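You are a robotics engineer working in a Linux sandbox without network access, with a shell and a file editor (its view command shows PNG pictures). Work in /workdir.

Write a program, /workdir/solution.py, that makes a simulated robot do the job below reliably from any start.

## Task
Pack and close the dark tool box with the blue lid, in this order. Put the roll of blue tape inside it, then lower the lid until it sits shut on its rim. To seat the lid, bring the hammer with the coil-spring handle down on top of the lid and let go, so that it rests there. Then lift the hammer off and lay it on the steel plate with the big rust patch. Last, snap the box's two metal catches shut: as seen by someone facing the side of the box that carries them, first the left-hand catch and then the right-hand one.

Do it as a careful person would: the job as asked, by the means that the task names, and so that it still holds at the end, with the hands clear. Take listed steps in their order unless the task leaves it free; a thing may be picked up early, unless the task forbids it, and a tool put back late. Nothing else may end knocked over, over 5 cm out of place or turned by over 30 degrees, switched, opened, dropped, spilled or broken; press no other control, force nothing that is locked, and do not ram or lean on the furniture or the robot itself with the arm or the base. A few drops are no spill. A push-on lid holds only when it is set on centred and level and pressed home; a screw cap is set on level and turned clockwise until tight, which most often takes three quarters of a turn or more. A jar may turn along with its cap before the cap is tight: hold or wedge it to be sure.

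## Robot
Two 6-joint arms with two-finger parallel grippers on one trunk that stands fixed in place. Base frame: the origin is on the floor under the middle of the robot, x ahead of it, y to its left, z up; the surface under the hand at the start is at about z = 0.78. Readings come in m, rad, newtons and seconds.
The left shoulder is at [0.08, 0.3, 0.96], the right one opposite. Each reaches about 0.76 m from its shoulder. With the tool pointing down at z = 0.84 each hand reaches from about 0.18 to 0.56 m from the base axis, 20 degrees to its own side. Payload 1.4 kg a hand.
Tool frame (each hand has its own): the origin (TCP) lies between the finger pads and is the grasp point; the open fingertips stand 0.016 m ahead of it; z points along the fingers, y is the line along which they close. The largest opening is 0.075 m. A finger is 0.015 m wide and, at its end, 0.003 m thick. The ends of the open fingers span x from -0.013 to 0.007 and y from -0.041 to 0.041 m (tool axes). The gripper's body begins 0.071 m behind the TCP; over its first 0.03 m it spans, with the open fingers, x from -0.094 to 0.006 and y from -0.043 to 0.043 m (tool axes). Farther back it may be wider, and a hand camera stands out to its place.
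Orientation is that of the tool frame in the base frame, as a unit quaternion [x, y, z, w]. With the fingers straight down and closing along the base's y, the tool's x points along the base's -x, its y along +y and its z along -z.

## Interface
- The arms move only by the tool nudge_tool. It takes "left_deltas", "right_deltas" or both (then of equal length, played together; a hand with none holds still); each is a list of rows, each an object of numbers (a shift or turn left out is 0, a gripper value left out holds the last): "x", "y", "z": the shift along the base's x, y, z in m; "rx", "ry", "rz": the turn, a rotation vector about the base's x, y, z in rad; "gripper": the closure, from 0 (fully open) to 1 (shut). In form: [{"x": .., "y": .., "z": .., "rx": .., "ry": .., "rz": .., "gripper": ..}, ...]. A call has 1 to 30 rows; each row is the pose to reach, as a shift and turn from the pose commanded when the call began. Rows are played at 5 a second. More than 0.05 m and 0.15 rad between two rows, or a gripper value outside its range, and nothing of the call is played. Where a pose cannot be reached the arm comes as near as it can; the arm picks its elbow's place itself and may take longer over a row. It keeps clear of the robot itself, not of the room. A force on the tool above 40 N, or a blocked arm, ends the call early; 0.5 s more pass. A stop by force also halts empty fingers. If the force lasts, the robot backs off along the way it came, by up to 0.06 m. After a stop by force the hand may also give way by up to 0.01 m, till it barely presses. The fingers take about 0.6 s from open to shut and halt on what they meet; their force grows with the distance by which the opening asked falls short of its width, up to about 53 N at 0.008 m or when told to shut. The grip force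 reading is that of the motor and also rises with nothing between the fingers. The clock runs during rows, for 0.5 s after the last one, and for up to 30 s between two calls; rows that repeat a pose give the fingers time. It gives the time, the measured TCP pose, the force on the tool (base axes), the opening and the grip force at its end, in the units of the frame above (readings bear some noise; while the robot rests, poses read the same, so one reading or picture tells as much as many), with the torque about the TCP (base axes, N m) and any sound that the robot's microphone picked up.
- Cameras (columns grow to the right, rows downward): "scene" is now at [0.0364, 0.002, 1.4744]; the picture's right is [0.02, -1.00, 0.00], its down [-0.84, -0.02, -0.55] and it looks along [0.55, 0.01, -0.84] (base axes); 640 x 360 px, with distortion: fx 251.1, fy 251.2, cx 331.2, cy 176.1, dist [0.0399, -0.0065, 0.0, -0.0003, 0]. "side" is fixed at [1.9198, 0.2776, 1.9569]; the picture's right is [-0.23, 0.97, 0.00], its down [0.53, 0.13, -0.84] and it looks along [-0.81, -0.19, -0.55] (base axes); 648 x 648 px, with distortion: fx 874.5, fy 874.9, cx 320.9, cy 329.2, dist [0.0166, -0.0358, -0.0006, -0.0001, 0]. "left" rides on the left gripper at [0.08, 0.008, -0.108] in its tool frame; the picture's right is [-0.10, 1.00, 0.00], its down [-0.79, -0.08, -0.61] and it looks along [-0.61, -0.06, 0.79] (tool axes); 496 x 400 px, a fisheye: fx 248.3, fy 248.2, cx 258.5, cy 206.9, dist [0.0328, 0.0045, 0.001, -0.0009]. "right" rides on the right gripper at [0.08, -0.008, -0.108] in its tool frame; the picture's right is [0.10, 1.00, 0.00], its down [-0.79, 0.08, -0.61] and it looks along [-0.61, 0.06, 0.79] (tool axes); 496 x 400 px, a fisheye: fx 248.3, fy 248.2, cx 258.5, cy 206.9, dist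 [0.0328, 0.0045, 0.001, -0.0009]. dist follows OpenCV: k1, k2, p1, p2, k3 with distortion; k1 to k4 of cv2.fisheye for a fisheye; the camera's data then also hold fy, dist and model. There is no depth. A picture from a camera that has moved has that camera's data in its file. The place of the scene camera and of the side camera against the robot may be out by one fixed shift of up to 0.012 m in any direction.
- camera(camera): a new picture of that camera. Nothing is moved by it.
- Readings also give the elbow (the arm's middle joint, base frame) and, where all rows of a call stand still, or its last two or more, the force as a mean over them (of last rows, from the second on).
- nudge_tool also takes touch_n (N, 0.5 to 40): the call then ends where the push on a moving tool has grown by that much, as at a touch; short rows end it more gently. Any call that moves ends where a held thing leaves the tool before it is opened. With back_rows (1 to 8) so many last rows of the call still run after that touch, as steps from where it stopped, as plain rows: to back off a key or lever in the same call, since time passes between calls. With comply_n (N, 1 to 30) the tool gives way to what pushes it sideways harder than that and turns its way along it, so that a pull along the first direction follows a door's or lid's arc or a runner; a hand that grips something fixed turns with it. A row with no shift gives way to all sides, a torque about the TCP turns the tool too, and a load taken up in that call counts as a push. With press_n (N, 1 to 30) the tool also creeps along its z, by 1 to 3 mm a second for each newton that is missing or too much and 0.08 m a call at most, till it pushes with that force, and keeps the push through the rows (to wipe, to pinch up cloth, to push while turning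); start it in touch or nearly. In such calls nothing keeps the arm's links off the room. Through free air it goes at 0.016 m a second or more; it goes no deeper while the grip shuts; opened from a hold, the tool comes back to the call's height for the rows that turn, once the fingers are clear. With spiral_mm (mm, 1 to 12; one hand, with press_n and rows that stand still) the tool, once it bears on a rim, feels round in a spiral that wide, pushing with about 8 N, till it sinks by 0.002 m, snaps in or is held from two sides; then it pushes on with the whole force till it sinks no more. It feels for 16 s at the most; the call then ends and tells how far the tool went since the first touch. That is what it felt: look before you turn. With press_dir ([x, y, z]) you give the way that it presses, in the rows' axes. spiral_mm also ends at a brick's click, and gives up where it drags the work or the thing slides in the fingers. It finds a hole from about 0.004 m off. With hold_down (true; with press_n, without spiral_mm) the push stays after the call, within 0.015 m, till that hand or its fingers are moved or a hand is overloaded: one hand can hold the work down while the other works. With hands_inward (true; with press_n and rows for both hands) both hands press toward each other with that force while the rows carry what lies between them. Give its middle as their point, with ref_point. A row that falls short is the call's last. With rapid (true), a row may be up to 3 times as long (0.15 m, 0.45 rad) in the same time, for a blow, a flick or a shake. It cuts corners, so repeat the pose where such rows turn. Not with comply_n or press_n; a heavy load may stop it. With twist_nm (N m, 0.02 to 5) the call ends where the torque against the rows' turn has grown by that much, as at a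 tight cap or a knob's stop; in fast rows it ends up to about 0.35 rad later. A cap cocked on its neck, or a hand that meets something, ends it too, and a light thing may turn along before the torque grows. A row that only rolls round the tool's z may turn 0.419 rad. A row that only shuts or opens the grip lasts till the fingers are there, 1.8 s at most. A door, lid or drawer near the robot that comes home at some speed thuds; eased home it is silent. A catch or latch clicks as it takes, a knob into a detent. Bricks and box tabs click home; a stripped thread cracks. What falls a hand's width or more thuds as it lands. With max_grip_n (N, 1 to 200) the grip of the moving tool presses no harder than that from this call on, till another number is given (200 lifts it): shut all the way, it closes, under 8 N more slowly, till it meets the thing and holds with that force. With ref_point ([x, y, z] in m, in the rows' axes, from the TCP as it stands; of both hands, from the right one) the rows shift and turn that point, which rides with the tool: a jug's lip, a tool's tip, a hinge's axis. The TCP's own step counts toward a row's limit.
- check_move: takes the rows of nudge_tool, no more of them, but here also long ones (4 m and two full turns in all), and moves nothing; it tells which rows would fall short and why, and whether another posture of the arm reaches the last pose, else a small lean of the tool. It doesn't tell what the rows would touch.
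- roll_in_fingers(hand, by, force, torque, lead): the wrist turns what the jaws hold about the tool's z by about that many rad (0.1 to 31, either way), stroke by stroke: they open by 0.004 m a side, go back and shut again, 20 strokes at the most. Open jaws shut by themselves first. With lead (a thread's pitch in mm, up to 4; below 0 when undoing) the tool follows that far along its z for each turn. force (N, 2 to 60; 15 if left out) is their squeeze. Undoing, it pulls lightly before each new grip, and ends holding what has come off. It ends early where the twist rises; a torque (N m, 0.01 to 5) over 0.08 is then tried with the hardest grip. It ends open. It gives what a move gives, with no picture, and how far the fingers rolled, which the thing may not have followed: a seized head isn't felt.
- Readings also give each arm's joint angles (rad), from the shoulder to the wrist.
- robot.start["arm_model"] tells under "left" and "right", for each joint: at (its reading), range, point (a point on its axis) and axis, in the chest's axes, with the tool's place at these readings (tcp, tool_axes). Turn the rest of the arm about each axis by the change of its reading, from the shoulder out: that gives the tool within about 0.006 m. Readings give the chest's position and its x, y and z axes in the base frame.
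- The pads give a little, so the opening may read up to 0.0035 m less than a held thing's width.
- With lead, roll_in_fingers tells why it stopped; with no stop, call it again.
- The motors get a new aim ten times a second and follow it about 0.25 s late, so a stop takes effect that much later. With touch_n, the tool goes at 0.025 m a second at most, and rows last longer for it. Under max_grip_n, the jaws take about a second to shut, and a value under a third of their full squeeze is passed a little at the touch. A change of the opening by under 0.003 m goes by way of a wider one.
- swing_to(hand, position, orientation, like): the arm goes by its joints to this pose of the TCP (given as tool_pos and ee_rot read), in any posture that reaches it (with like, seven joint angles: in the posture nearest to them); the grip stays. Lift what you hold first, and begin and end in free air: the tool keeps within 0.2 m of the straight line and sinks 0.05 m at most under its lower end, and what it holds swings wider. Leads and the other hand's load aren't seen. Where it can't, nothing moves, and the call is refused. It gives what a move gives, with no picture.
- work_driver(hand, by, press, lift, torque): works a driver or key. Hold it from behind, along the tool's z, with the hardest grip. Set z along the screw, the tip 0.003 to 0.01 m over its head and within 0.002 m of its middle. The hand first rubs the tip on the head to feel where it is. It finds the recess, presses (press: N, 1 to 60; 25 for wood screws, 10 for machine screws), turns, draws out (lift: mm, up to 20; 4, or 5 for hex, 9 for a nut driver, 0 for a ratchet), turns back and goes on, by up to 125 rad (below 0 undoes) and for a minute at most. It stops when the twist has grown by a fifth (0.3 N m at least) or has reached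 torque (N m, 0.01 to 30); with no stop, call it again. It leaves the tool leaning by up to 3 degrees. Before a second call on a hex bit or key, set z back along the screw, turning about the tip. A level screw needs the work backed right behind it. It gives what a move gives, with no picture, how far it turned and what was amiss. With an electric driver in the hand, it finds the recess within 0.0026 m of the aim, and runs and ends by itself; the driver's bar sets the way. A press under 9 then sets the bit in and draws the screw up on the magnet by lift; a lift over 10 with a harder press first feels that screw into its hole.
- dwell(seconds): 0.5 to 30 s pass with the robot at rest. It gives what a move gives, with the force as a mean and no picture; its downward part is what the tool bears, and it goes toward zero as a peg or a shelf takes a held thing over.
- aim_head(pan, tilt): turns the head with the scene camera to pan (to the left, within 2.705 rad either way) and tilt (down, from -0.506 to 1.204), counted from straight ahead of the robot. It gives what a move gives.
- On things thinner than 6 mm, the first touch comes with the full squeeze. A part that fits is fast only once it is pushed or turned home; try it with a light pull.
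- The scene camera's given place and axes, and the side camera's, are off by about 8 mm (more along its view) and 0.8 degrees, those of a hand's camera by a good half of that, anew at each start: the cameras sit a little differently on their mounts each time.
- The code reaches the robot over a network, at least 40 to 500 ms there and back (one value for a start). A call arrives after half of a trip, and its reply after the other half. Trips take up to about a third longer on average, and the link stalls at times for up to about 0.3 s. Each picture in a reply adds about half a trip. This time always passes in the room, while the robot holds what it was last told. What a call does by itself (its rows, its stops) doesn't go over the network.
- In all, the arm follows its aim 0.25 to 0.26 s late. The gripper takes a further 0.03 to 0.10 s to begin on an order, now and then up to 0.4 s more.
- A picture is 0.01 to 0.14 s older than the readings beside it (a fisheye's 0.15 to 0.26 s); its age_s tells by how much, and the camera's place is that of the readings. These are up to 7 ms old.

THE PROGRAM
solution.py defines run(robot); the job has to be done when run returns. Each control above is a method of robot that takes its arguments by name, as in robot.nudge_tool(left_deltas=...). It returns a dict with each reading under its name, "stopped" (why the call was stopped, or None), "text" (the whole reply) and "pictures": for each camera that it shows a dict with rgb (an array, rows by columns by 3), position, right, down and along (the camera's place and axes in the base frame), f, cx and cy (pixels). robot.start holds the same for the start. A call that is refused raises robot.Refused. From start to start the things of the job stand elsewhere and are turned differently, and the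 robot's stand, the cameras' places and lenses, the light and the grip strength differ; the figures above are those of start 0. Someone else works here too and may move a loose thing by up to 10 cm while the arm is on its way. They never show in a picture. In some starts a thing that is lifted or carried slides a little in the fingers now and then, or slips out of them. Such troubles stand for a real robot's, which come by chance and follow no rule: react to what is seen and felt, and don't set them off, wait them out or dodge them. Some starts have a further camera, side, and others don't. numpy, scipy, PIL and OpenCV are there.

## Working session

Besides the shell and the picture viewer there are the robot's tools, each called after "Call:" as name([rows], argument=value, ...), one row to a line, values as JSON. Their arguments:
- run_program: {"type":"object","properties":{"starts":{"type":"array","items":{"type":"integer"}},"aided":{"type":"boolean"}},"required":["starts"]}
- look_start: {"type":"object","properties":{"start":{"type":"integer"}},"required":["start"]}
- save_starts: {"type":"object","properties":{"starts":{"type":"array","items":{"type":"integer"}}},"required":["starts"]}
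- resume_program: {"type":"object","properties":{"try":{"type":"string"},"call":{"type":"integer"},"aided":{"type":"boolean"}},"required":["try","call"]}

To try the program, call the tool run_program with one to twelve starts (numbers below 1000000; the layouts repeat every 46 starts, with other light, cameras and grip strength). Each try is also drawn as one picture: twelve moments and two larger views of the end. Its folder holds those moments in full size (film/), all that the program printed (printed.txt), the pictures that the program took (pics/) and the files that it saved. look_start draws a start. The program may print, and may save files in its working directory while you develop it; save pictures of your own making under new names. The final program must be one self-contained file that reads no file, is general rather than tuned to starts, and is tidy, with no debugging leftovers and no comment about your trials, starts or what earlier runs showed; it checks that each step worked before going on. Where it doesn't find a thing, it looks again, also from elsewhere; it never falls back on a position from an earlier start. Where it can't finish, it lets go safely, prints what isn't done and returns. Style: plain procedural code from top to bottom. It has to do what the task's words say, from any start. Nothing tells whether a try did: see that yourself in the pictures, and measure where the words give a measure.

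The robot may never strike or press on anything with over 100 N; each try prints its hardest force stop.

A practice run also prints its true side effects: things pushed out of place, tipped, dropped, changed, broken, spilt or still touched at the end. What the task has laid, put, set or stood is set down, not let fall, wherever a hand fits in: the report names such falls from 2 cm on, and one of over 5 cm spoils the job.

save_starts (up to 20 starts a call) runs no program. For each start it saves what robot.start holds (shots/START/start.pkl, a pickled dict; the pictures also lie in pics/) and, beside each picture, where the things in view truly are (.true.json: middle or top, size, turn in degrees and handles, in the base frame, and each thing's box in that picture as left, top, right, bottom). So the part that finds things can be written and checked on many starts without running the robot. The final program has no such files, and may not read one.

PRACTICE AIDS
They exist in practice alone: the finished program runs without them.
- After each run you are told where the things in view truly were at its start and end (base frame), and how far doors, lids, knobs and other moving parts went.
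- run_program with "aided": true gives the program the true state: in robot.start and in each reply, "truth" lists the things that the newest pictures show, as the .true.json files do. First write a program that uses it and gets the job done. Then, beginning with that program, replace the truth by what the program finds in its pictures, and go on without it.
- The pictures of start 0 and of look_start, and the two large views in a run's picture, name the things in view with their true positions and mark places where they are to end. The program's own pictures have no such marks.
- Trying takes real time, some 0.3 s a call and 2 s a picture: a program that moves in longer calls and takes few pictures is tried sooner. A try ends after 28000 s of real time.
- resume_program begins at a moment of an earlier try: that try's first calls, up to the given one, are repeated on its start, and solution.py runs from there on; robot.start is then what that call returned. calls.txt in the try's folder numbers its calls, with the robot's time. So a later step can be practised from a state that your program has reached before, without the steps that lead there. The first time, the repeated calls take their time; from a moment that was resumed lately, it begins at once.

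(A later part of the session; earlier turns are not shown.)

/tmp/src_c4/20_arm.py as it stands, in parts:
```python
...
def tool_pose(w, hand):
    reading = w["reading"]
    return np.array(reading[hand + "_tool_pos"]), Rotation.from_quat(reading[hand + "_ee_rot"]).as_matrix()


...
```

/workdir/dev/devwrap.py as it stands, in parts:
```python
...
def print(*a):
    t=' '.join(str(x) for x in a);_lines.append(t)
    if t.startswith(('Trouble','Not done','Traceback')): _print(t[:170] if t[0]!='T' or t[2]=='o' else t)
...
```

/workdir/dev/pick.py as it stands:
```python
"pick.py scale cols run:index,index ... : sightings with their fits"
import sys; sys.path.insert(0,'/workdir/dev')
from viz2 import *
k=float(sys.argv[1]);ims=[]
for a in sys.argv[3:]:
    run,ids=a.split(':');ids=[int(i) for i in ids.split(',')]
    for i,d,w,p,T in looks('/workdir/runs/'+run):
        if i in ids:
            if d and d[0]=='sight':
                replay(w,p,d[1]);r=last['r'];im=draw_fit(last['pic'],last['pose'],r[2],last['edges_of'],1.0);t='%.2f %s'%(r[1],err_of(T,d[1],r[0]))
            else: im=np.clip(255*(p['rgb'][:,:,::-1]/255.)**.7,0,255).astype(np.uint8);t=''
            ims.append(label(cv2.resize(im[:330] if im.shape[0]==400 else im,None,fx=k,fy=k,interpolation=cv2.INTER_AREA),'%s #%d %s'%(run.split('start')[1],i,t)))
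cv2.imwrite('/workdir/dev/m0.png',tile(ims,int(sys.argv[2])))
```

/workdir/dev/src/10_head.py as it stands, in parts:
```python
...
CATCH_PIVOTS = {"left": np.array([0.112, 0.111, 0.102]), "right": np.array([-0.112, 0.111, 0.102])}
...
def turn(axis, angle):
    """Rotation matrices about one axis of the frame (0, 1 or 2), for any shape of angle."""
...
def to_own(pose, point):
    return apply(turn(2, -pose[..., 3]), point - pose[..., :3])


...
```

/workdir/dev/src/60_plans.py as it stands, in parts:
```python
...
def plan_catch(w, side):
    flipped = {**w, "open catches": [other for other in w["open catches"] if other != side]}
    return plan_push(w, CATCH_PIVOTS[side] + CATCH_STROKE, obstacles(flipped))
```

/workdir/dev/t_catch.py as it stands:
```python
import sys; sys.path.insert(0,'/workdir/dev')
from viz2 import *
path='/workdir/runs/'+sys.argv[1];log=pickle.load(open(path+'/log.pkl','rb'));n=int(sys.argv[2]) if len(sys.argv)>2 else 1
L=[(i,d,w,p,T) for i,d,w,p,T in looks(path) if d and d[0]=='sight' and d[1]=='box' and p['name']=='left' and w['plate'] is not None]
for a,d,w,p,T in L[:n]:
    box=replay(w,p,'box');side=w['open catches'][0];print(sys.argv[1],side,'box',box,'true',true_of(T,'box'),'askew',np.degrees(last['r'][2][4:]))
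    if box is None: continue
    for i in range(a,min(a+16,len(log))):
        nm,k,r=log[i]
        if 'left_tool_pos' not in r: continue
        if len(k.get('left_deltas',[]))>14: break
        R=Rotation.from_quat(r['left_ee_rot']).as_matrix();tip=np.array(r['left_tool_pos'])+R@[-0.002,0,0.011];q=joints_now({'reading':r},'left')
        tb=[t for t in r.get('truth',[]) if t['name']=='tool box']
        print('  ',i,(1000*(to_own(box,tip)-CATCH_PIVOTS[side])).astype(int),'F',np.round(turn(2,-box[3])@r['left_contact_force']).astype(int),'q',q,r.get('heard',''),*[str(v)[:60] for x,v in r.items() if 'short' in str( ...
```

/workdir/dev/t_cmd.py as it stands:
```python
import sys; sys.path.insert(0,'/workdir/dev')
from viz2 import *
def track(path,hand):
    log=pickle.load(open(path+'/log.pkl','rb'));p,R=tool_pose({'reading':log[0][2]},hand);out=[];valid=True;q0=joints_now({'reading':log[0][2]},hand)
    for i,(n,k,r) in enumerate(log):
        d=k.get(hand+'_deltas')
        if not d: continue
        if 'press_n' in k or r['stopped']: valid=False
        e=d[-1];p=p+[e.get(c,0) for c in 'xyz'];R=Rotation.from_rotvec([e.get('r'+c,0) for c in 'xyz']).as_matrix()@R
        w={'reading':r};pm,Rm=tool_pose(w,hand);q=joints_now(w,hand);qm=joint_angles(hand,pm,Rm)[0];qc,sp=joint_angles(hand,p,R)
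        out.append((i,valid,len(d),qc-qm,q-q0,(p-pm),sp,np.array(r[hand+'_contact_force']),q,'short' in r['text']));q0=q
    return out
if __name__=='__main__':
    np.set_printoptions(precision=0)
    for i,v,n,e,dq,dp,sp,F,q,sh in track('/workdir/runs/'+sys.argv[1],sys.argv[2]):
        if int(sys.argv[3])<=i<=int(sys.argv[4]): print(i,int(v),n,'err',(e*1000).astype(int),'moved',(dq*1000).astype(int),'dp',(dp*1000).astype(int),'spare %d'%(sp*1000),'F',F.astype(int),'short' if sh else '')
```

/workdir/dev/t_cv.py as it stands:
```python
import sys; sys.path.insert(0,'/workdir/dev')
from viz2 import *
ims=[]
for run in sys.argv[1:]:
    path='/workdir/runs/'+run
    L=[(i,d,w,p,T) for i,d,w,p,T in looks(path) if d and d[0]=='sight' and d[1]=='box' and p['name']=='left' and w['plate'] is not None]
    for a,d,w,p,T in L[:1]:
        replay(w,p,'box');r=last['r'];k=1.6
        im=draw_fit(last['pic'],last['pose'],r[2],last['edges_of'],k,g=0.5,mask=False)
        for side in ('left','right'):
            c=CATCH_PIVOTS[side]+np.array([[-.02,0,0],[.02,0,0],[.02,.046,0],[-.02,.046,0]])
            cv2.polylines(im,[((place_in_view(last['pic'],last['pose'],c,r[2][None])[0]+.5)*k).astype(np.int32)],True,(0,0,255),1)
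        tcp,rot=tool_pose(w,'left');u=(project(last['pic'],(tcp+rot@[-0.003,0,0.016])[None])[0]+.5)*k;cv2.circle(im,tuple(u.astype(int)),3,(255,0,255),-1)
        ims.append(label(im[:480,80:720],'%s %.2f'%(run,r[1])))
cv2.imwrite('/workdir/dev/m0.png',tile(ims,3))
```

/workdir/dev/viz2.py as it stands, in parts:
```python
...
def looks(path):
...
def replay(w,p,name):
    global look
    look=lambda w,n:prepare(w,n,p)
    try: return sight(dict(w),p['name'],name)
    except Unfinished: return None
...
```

```bash
cd /workdir; python3 dev/t_catch.py 013_start18 2 | cut -c1-150; python3 - <<'E'
import pickle
log=pickle.load(open('/workdir/runs/013_start18/log.pkl','rb'))
for i,(n,k,r) in enumerate(log):
    if r.get('stopped') and 'blocked' in r['stopped']: print(i,r['stopped'],k);break
E
sed -n '/Done: shut the lid/,$p' runs/013_start121/dev.txt | cut -c1-170 | grep -v "touch\|shut " | head -42
```

```text
013_start18 left box [ 0.49 -0.22  0.78 -0.05] true [ 0.51 -0.2   0.78 -0.03] askew [0.18 6.   0.77]
   142 [-15  77 -33] F [3 0 0] q [-0.36  1.    1.53 -0.46 -0.93  1.99]   [0.511, -0.195]
   143 [-12  65 -25] F [-4  2  2] q [-0.39  1.    1.5  -0.46 -0.91  1.96]   [0.511, -0.195]
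   144 [ -7  50 -28] F [-4  2  2] q [-0.41  1.03  1.43 -0.43 -0.88  1.94]   [0.511, -0.195]
   145 [ -3  37 -29] F [-6  3  2] q [-0.43  1.07  1.38 -0.42 -0.86  1.93]   [0.511, -0.195]
   146 [  0  26 -28] F [-6  2  2] q [-0.45  1.09  1.32 -0.39 -0.85  1.92]   [0.511, -0.195]
   147 [ -1  25 -29] F [-5  3  1] q [-0.45  1.09  1.32 -0.38 -0.85  1.92]   [0.511, -0.195]
   148 [  0  23 -30] F [-2  1 -1] q [-0.46  1.09  1.32 -0.37 -0.83  1.91]   [0.511, -0.195]
   149 [  0  23 -26] F [ 2 -1 -2] q [-0.46  1.08  1.31 -0.36 -0.83  1.91]   [0.511, -0.195]
   150 [  0  21 -11] F [ 9 -4 -5] q [-0.46  1.06  1.31 -0.36 -0.84  1.91]   [0.511, -0.195]
   151 [ 0 21  0] F [ 6 -3 -4] q [-0.46  1.03  1.31 -0.33 -0.84  1.92]   [0.511, -0.195]
   152 [ 0 23  1] F [ 5 -2 -4] q [-0.46  1.02  1.31 -0.29 -0.84  1.91]   [0.511, -0.195]
   153 [-1 23  2] F [ 0  1 -5] q [-0.46  1.01  1.31 -0.26 -0.84  1.91]   [0.511, -0.195]
   154 [-1 23  3] F [-3  3 -5] q [-0.46  1.01  1.31 -0.26 -0.83  1.9 ]   [0.511, -0.195]
   155 [-1 23  3] F [-5  4 -4] q [-0.46  1.01  1.3  -0.25 -0.83  1.9 ]   [0.511, -0.195]
   156 [-2 26 -5] F [-1  1 -1] q [-0.46  1.01  1.3  -0.22 -0.82  1.9 ]  stopped in row 4 (left hand): the arm was blocked  [0.511, -0.195]
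013_start18 left box [ 0.5  -0.22  0.78 -0.05] true [ 0.51 -0.2   0.78 -0.03] askew [0.31 6.06 0.59]
   165 [-18  80 -41] F [ 9 -3 -5] q [-0.36  1.    1.55 -0.48 -0.93  1.98]   [0.511, -0.195]
   166 [-15  79 -30] F [ 8 -1 -2] q [-0.37  0.98  1.56 -0.49 -0.92  1.97]   [0.511, -0.195]
   167 [-14  70 -24] F [ 1  0 -2] q [-0.39  0.98  1.54 -0.49 -0.9   1.96]   [0.511, -0.195]
   168 [ -8  56 -20] F [-3  2  0] q [-0.41  1.01  1.47 -0.46 -0.88  1.94]   [0.511, -0.195]
   169 [ -6  51 -30] F [-5  3  1] q [-0.41  1.04  1.44 -0.45 -0.87  1.93]   [0.511, -0.195]
   170 [ -5  38 -28] F [-6  2  1] q [-0.44  1.05  1.4  -0.43 -0.85  1.93]   [0.511, -0.195]
   171 [ -1  27 -30] F [-6  2  3] q [-0.46  1.09  1.35 -0.42 -0.83  1.91]   [0.511, -0.195]
   172 [  0  22 -27] F [-5  3  2] q [-0.46  1.09  1.32 -0.39 -0.83  1.91]   [0.511, -0.195]
   173 [  0  23 -28] F [-1  1 -2] q [-0.46  1.08  1.32 -0.37 -0.83  1.9 ]   [0.511, -0.195]
   174 [  1  21 -13] F [ 4 -2 -3] q [-0.46  1.06  1.32 -0.37 -0.83  1.9 ]   [0.511, -0.195]
   175 [ 1 21  0] F [ 5 -2 -2] q [-0.46  1.03  1.32 -0.36 -0.83  1.9 ]   [0.511, -0.195]
   176 [-1 23  1] F [ 5 -2 -3] q [-0.46  1.02  1.33 -0.33 -0.83  1.9 ]   [0.511, -0.195]
   177 [-1 23  2] F [-5  4 -2] q [-0.46  1.    1.32 -0.27 -0.82  1.9 ]   [0.511, -0.195]
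   178 [-1 23  3] F [ 2  1 -4] q [-0.46  1.    1.32 -0.27 -0.82  1.9 ]   [0.511, -0.195]
   179 [-2 23  4] F [-1  2 -5] q [-0.46  1.    1.32 -0.27 -0.82  1.89]   [0.511, -0.195]
156 stopped in row 4 (left hand): the arm was blocked (hand on something outside); the commanded pose is now the measured one {'left_deltas': [{'x': 0.00012505426489639593, 'y': -0.0005414876063718627, 'z': 0.0017083221394187387, 'rx': -0.002918458123286333, 'ry': -0.006418282464780402, 'rz': -0.0013816698559050609}, {'x': 0.00043768992713733024, 'y': -0.0018952066223015263, 'z': 0.005979127487965585, 'rx': -0.010214603431502472, 'ry': -0.022463988626731473, 'rz': -0.004835844495667638}, {'x': 0.0007503255893783756, 'y': -0.0032489256382312037, 'z': 0.010249932836512432, 'rx': -0.01751074873971834, 'ry': -0.038509694788682526, 'rz': -0.008290019135430192}, {'x': 0.0008753798542747715, 'y': -0.0037904132446030664, 'z': 0.01195825497593117, 'rx': -0.020429206863004756, 'ry': -0.04492797725346294, 'rz': -0.009671688991335234}]}
   #52 t116 find_box [0.94] err [4 3 0 0] lid 0.00
   #53 t116 find hammer [1.0, 0.64] err [-7  2  0 -4] 
   plan_seating 8s 1.76 left hold [ 0.029 -0.002  0.018] [ 0.462  0.238 -0.854] place [-0.141  0.037  0.177  5.183]
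   plan_relay 9s 0.23 left hold [0.035 0.    0.017] [ 0.103 -0.024 -0.994] place [-0.349 -0.091  0.     1.901]
   #56 t150 sight left hammer [0.93] err [-16  -7  -3  -1] 
   #58 t152 sight left hammer 0.007 [0.9] err [-14  -8  -2   0] 
   #69 t175 sight left box [0.99] err [ 2  8 -6  0] lid 0.00
   #77 t188 sight left box [0.99] err [ 3  8 -7  0] lid 0.00
   #78 t188 sight left hammer [0.91] err [ 3 -1 -3  1] 
   #80 t193 find_box [0.93] err [4 3 0 0] lid 0.00
   #81 t193 find hammer [1.0, 0.63, 1.0] err [ 1  1 -6 -1] 
   plan_seating 10s 1.12 left hold [ 0.047 -0.     0.016] [-0.645  0.057 -0.762] place [-0.026 -0.06   0.177  3.153]
   #84 t223 sight left hammer [0.91] err [-6 -1  1  0] 
   #86 t226 sight left hammer 0.007 [0.87] err [-5  0  0  0] 
   #97 t247 sight left box [0.38] FAILED lid 0.00
Trouble, trying to rest the hammer on the lid: the box isn't where it was
   #108 t272 find_box [0.93] err [4 2 0 0] lid 0.00
   #109 t272 find hammer [1.0, 0.64, 1.0] err [ 1  2 -6 -1] 
   plan_seating 9s 1.12 left hold [ 0.047 -0.     0.016] [-0.644  0.059 -0.762] place [-0.026 -0.058  0.177  3.168]
   plan_relay 7s 0.19 left hold [0.037 0.    0.017] [-0.092 -0.039 -0.995] place [-0.346 -0.132  0.     2.071]
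   #112 t305 sight left hammer [0.88] err [-8  3  0 -1] 
   #114 t308 sight left hammer 0.007 [0.88] err [-7  3  0  0] 
   #125 t328 sight left box [0.94] err [ -1   4 -10   1] lid 0.00
   #133 t341 sight left box [0.97] err [ 1  7 -8  1] lid 0.00
   #134 t341 sight left hammer [0.81] err [-5  6 -4  0] 
   #136 t348 find_box [0.93] err [5 4 0 0] lid 0.00
   #137 t348 find hammer [1.0, 0.66, 1.0] err [  3   3 -10   0] 
   plan_seating 8s 1.18 left hold [ 0.047 -0.     0.016] [-0.646  0.007 -0.764] place [-0.026 -0.058  0.177  3.17 ]
   #140 t374 sight left hammer [0.76] err [-7  7 -2  0] 
   #142 t376 sight left hammer 0.007 [0.68] err [-4  2 -6 -1] 
   #153 t397 sight left box [0.13] FAILED lid 0.00
Trouble, trying to rest the hammer on the lid: the box isn't where it was
   #164 t421 find_box [0.93] err [4 4 0 0] lid 0.00
   #165 t421 find hammer [1.0, 0.64, 1.0] err [  5   4 -10   1] 
   plan_seating 9s 1.17 left hold [ 0.047 -0.     0.016] [-0.644  0.007 -0.765] place [-0.026 -0.06   0.177  3.151]
   plan_relay 7s 0.36 left hold [0.038 0.    0.016] [-0.469 -0.    -0.883] place [-0.312 -0.125  0.     2.369]
   #168 t453 sight left hammer [0.8] err [ -7 -10   2   0] 
   #170 t456 sight left hammer 0.007 [0.69, 0.73] err [-5  9 -3  0] 
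   #181 t474 sight left box [0.95] err [ -1   3 -12   1] lid 0.00
   #189 t487 sight left box [0.95] err [  0   4 -11   2] lid 0.00
   #190 t487 sight left hammer [0.76] err [-10  17  -2  -1] 
   #192 t494 find_box [0.94] err [5 4 0 0] lid 0.00
```

```bash
cd /workdir; python3 - <<'E'
p='/workdir/dev/t_cmd.py';s=open(p).read()
s=s.replace("        out.append(","        if r['stopped'] and 'now the measured' in r['stopped']: p,R=pm,Rm;valid=True\n        out.append(")
s=s.replace("q,'short' in r['text']","q,r[hand+'_wrist_torque']").replace("'short' if sh else ''","sh")
open(p,'w').write(s)
E
python3 dev/t_cmd.py 013_start18 left 170 182; python3 dev/t_catch.py 013_start9 3 | cut -c1-110 | awk 'NR%1==0' | grep -v "^   [0-9]* \[ *-*[0-9]* *[4-9][0-9] " 
```

```text
170 1 4 err [-4 17 -7 34 19 -9] moved [-21  16 -40  14  16  -4] dp [ -1   0 -16] spare 83 F [-6  2  1] [-0.06, -0.03, -0.04]
171 1 4 err [ -3  20 -16  41  13 -11] moved [-20  32 -54  13  22 -16] dp [ -1   0 -15] spare 75 F [-5  2  3] [-0.02, -0.06, -0.07]
172 1 3 err [ -3   9 -11  39  13 -14] moved [ -5   0 -24  32   2  -1] dp [  0   0 -10] spare 72 F [-4  3  1] [-0.05, -0.09, -0.02]
173 1 4 err [ -2 -14  -1  30  11 -10] moved [ 0 -2 -6 21 -2 -6] dp [0 0 3] spare 73 F [-1  0 -2] [-0.02, -0.06, 0.01]
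174 1 4 err [ -1 -17  11  22  10  -9] moved [  0 -21   0  -4   2   0] dp [-1  1  1] spare 74 F [ 4 -1 -2] [-0.03, 0.05, -0.01]
175 1 4 err [  0 -20  17  30   8  -6] moved [  0 -28   4  12   0   0] dp [-3  2 -1] spare 76 F [ 4 -1 -2] [-0.01, -0.05, -0.03]
176 1 3 err [ -2 -28   7  37   8  -5] moved [  0 -16   7  33   2   0] dp [-2  0  6] spare 76 F [ 4 -2 -2] [-0.07, -0.12, -0.06]
177 1 4 err [ -5 -31   1   0   1  -5] moved [ -2 -14  -9  54   8   0] dp [ 0 -3 19] spare 73 F [-5  4 -2] [-0.04, -0.07, 0.02]
178 1 4 err [ -8 -33  -4 -36  -5   0] moved [-1 -2  0  0  0 -6] dp [ 1 -7 31] spare 72 F [ 1  1 -3] [0.03, -0.07, -0.06]
179 1 4 err [-11 -32 -14 -74 -12   4] moved [ 0  0 -2  0  2 -1] dp [  2 -11  42] spare 71 F [ 0  2 -5] [0.02, -0.09, -0.07]
180 1 4 err [ -12  -30  -27 -104  -20   13] moved [ 0  0  0 -3  0 -4] dp [  4 -15  54] spare 69 F [-3  3 -4] [0.12, 0.11, -0.09]
181 1 4 err [ -13  -41  -30 -112  -25   19] moved [ -2  16 -12 -18  -5   4] dp [  3 -16  65] spare 67 F [-6  4 -4] [0.04, -0.03, -0.05]
182 1 4 err [ -14  -55  -31 -146  -45   35] moved [ 2  0  0 27 16 -8] dp [0 0 0] spare 67 F [0 1 0] [0.09, 0.17, 0.06]
013_start9 left box [ 0.61 -0.16  0.77  0.06] true [ 0.59 -0.13  0.78  0.03] askew [-4.   -5.2  -1.16]
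   123 [ -4  33 -31] F [-10   4   2] q [-0.33  1.25  1.08 -0.37 -0.69  1.81]   [0.595, -0.128]
   124 [  0  23 -27] F [-7  4  2] q [-0.34  1.28  1.   -0.34 -0.68  1.81]   [0.595, -0.128]
   125 [  0  22 -27] F [ 7 -3 -3] q [-0.34  1.28  1.01 -0.34 -0.68  1.81]   [0.595, -0.128]
   126 [ -2  22 -23] F [ 5 -2 -3] q [-0.34  1.26  1.02 -0.32 -0.68  1.81]   [0.595, -0.128]
   127 [ -1  23 -12] F [ 7 -3 -4] q [-0.34  1.24  1.02 -0.3  -0.67  1.81]   [0.595, -0.128]
   128 [ -1  23 -12] F [ 3 -1 -5] q [-0.34  1.23  1.02 -0.29 -0.67  1.81]   [0.595, -0.128]
   129 [ -1  23 -11] F [-1  1 -3] q [-0.34  1.23  1.03 -0.29 -0.67  1.81]   [0.595, -0.128]
   130 [ -1  25 -10] F [14 -6 -8] q [-0.34  1.22  1.03 -0.27 -0.67  1.81]   [0.595, -0.128]
   131 [ -1  25 -10] F [ 2 -2 -8] q [-0.34  1.22  1.02 -0.27 -0.67  1.81]   [0.595, -0.128]
   132 [ -1  25 -10] F [-1  1 -6] q [-0.34  1.22  1.02 -0.26 -0.67  1.81]   [0.595, -0.128]
   133 [-1 24 -9] F [ 1 -1 -7] q [-0.34  1.22  1.02 -0.26 -0.67  1.81]   [0.595, -0.128]
013_start9 left box [ 0.61 -0.15  0.77  0.02] true [ 0.6  -0.13  0.78  0.03] askew [-4.03 -5.04  0.08]
   146 [ -4  32 -30] F [-12   6   3] q [-0.32  1.28  1.   -0.33 -0.72  1.84]   [0.596, -0.128]
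   147 [  0  23 -27] F [-12   6   4] q [-0.33  1.32  0.91 -0.27 -0.71  1.83]   [0.596, -0.128]
   148 [ -1  22 -31] F [11 -4 -4] q [-0.33  1.32  0.92 -0.26 -0.71  1.83]   [0.596, -0.128]
   149 [ -1  22 -25] F [ 6 -2 -2] q [-0.33  1.31  0.92 -0.26 -0.71  1.83]   [0.596, -0.128]
   150 [  0  22 -15] F [ 7 -3 -4] q [-0.33  1.29  0.93 -0.27 -0.71  1.83]   [0.596, -0.128]
   151 [ -1  23 -11] F [ 7 -3 -4] q [-0.33  1.27  0.94 -0.24 -0.71  1.83]   [0.596, -0.128]
   152 [ -1  26 -11] F [-7  3 -2] q [-0.33  1.26  0.94 -0.2  -0.7   1.83]   [0.596, -0.128]
   153 [-2 24 -9] F [ 4 -2 -6] q [-0.33  1.25  0.94 -0.2  -0.7   1.82]   [0.596, -0.128]
   154 [-2 24 -9] F [ 2 -1 -5] q [-0.33  1.26  0.93 -0.2  -0.7   1.83]   [0.596, -0.128]
   155 [-1 24 -8] F [-5  3 -5] q [-0.33  1.26  0.92 -0.19 -0.71  1.83]   [0.596, -0.128]
   156 [-1 24 -8] F [-3  2 -5] q [-0.33  1.26  0.92 -0.19 -0.71  1.83]   [0.596, -0.128]
013_start9 right box [ 0.62 -0.15  0.78  0.03] true [ 0.6  -0.13  0.78  0.02] askew [-1.54 -4.39  0.12]
   169 [ -1  33 -31] F [-6  4  3] q [-0.3   0.89  1.7  -0.39 -0.94 -1.04]   [0.596, -0.13]
   170 [  0  22 -27] F [-7  4  2] q [-0.32  0.89  1.67 -0.39 -0.93 -1.06]   [0.596, -0.13]
   171 [  0  22 -27] F [ 5 -2 -5] q [-0.32  0.89  1.66 -0.36 -0.93 -1.06]   [0.596, -0.13]
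   172 [  1  22 -13] F [ 2  0 -2] q [-0.32  0.86  1.66 -0.35 -0.93 -1.06]   [0.596, -0.13]
   173 [  0  23 -12] F [ 3 -1 -5] q [-0.32  0.85  1.67 -0.32 -0.91 -1.06]   [0.596, -0.13]
   174 [  0  24 -11] F [ 4 -3 -6] q [-0.32  0.84  1.67 -0.3  -0.91 -1.06]   [0.596, -0.13]
   175 [  0  25 -10] F [ 4 -3 -8] q [-0.32  0.83  1.67 -0.29 -0.91 -1.05]   [0.596, -0.13]
   176 [  0  24 -10] F [  2   0 -10] q [-0.32  0.83  1.67 -0.28 -0.91 -1.05]   [0.596, -0.13]
   177 [ 0 25 -9] F [  0   0 -11] q [-0.32  0.83  1.67 -0.29 -0.91 -1.07]   [0.596, -0.13]
   178 [-2 22  0] F [  8  -2 -14] q [-0.32  0.83  1.66 -0.29 -0.94 -1.06] click  [0.595, -0.133]
```

```bash
cd /workdir; python3 dev/t_cv.py 013_start18 013_start9 013_start135; python3 - <<'E'
import cv2
im=cv2.imread('/workdir/dev/m0.png');cv2.imwrite('/workdir/dev/m0.png',cv2.resize(im,None,fx=.8,fy=.8,interpolation=cv2.INTER_AREA))
E
```

```text
(no output)
```

View /workdir/dev/m0.png

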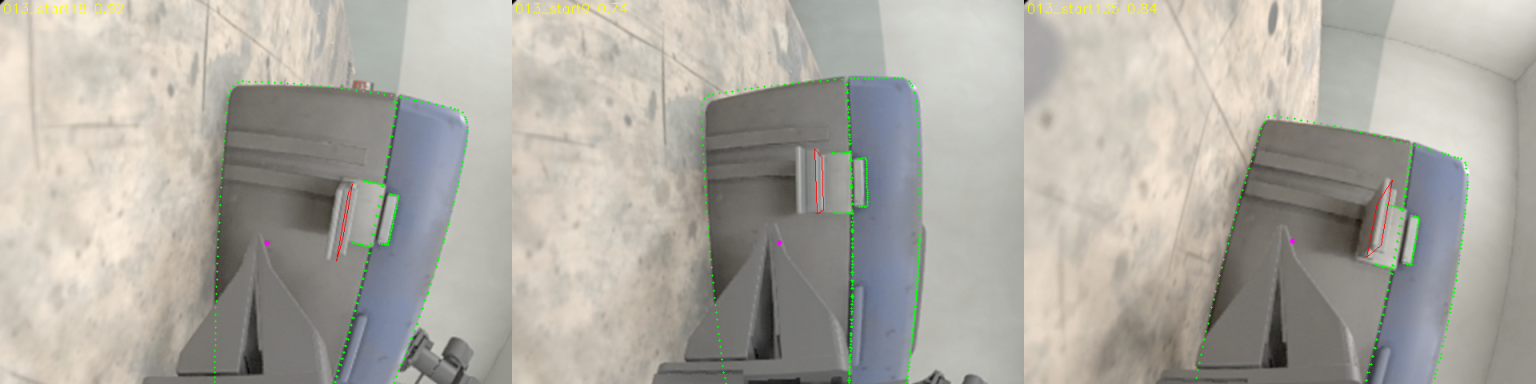

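```bash
cd /workdir; cat > dev/t_strokes.py <<'E'
import sys; sys.path.insert(0,'/workdir/dev')
from viz2 import *
for path in sys.argv[1:]:
    log=pickle.load(open(path+'/log.pkl','rb'))
    L=[(i,d,w,p,T) for i,d,w,p,T in looks(path) if d and d[0]=='sight' and d[1]=='box' and p['name']=='left' and w['plate'] is not None]
    for a,d,w,p,T in L[:4]:
        box=replay(w,p,'box');side=w['open catches'][0];o=[]
        if box is None: continue
        for i in range(a+1,len(log)):
            nm,k,r=log[i]
            if 'left_deltas' not in k or len(k['left_deltas'])>14: break
            tcp,R=tool_pose({'reading':r},'left');t=to_own(box,tcp+R@[-0.003,0,0.016])-CATCH_PIVOTS[side];t[1]-=0.01*abs(R[:,0]@turn(2,box[3])[:,1])
            if t[1]<0.04 or 'click' in r.get('heard',''): o.append('%d,%d'%(t[1]*1000,t[2]*1000)+('!' if 'click' in r.get('heard','') else '')+('X' if r['stopped'] else ''))
            if 'click' in r.get('heard',''): break
        print(path.split('start')[1],side[0],' '.join(o))
E
python3 dev/t_strokes.py runs/013_start{135,94,95,1,4,5,7,10,26} runs/011_start{0,2,16,36,40}
```

```text
135 l 34,-29 25,-30 14,-29 11,-25 11,-28 11,-24 11,-12 11,-4 11,-1 11,-1 11,16 7,36!
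135 r 38,-32 25,-30 17,-30 15,-30 15,-19 15,-6 16,0 16,1 13,23!
94 l 31,-42 20,-43 8,-45 -2,-42 -15,-43 -18,-44 -25,-43 -40,-42 -55,-42 -62,-42 -2,-49
94 l 38,-30 29,-30 18,-28 12,-29 12,-39 11,-22 11,-15 11,-7 11,-2 11,0 10,17 4,35!
94 r 37,-28 26,-32 15,-28 15,-28 15,-21 16,-12 16,1 14,10 12,18 3,25!
95 l 35,-31 25,-29 13,-31 14,-32 15,-21 14,-7 16,-5 15,-4 15,-3 15,-3 15,16 11,34!
95 r 38,-32 26,-31 18,-30 16,-29 14,-15 16,-5 16,-1 17,-1 14,21!
1 l 36,-30 25,-30 13,-29 13,-31 14,-21 15,-8 15,0 15,2 14,2 12,13 8,26!
1 r 39,-32 26,-32 18,-31 17,-27 16,-16 15,-5 16,0 13,17!
4 l 37,-31 25,-30 15,-27 15,-28 15,-21 16,-14 15,-1 15,5 13,9 12,9 12,11 5,28!
4 r 39,-31 27,-32 15,-27 15,-27 15,-14 17,-5 17,-3 18,0 14,14!
5 l 32,-30 23,-30 13,-29 13,-34 12,-26 13,-18 14,-6 12,5 10,11 2,29!
5 r 38,-33 26,-30 18,-29 16,-28 16,-18 15,-3 15,6 8,19!
7 l 32,-30 21,-31 13,-31 13,-33 13,-26 12,-16 12,-7 13,-6 14,-5 14,-4 14,-4 13,-1 10,42!
7 r 39,-32 27,-31 15,-29 15,-19 15,-9 17,-7 16,8!
10 l 31,-31 19,-30 15,-28 15,-26 15,-19 15,0 15,1 16,1 15,3 15,4 8,28!
10 r 39,-33 26,-32 16,-29 16,-24 15,-11 17,-1 17,0 14,16!
26 l 34,-30 23,-31 14,-29 13,-29 14,-23 13,-10 15,0 14,3 14,4 14,4 10,20!
26 r 37,-28 26,-33 17,-29 16,-29 16,-17 16,-3 16,1 14,13 9,22!
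2 l 39,-24 7,-26 16,-28 20,0 18,7 13,41 9,41 2,40 13,31
2 l 39,-24 7,-25 18,-31 20,3 18,24 8,29 6,34!
2 r 2,-35 6,-33 15,-2 12,14 1,19!
16 l 17,-29 24,-24 27,3 25,10 13,34 6,40!
16 r 11,-29 19,-19 24,0 24,2 12,16!
```

```bash
cd /workdir; grep FAILED runs/013_*/dev.txt | cut -c1-120; python3 dev/pick.py 0.8 4 013_start121:97,153,170,190,196 013_start95:$(grep FAILED runs/013_start95/dev.txt | grep -o '#[0-9]*' | tr -d '#') 013_start7:$(grep FAILED runs/013_start7/dev.txt | grep -o '#[0-9]*' | tr -d '#')
```

```text
runs/013_start121/dev.txt:   #97 t247 sight left box [0.38] FAILED lid 0.00
runs/013_start121/dev.txt:   #153 t397 sight left box [0.13] FAILED lid 0.00
runs/013_start121/dev.txt:   #196 t524 sight left hammer [0.54, 0.51] FAILED 
runs/013_start121/dev.txt:   #204 t571 sight left hammer 0.007 [0.43] FAILED 
runs/013_start121/dev.txt:   #214 t620 sight left hammer 0.007 [0.44] FAILED 
runs/013_start7/dev.txt:   #139 t343 sight right hammer [0.54, 0.54] FAILED 
runs/013_start95/dev.txt:   #58 t138 sight left hammer 0.007 [0.53] FAILED 
```

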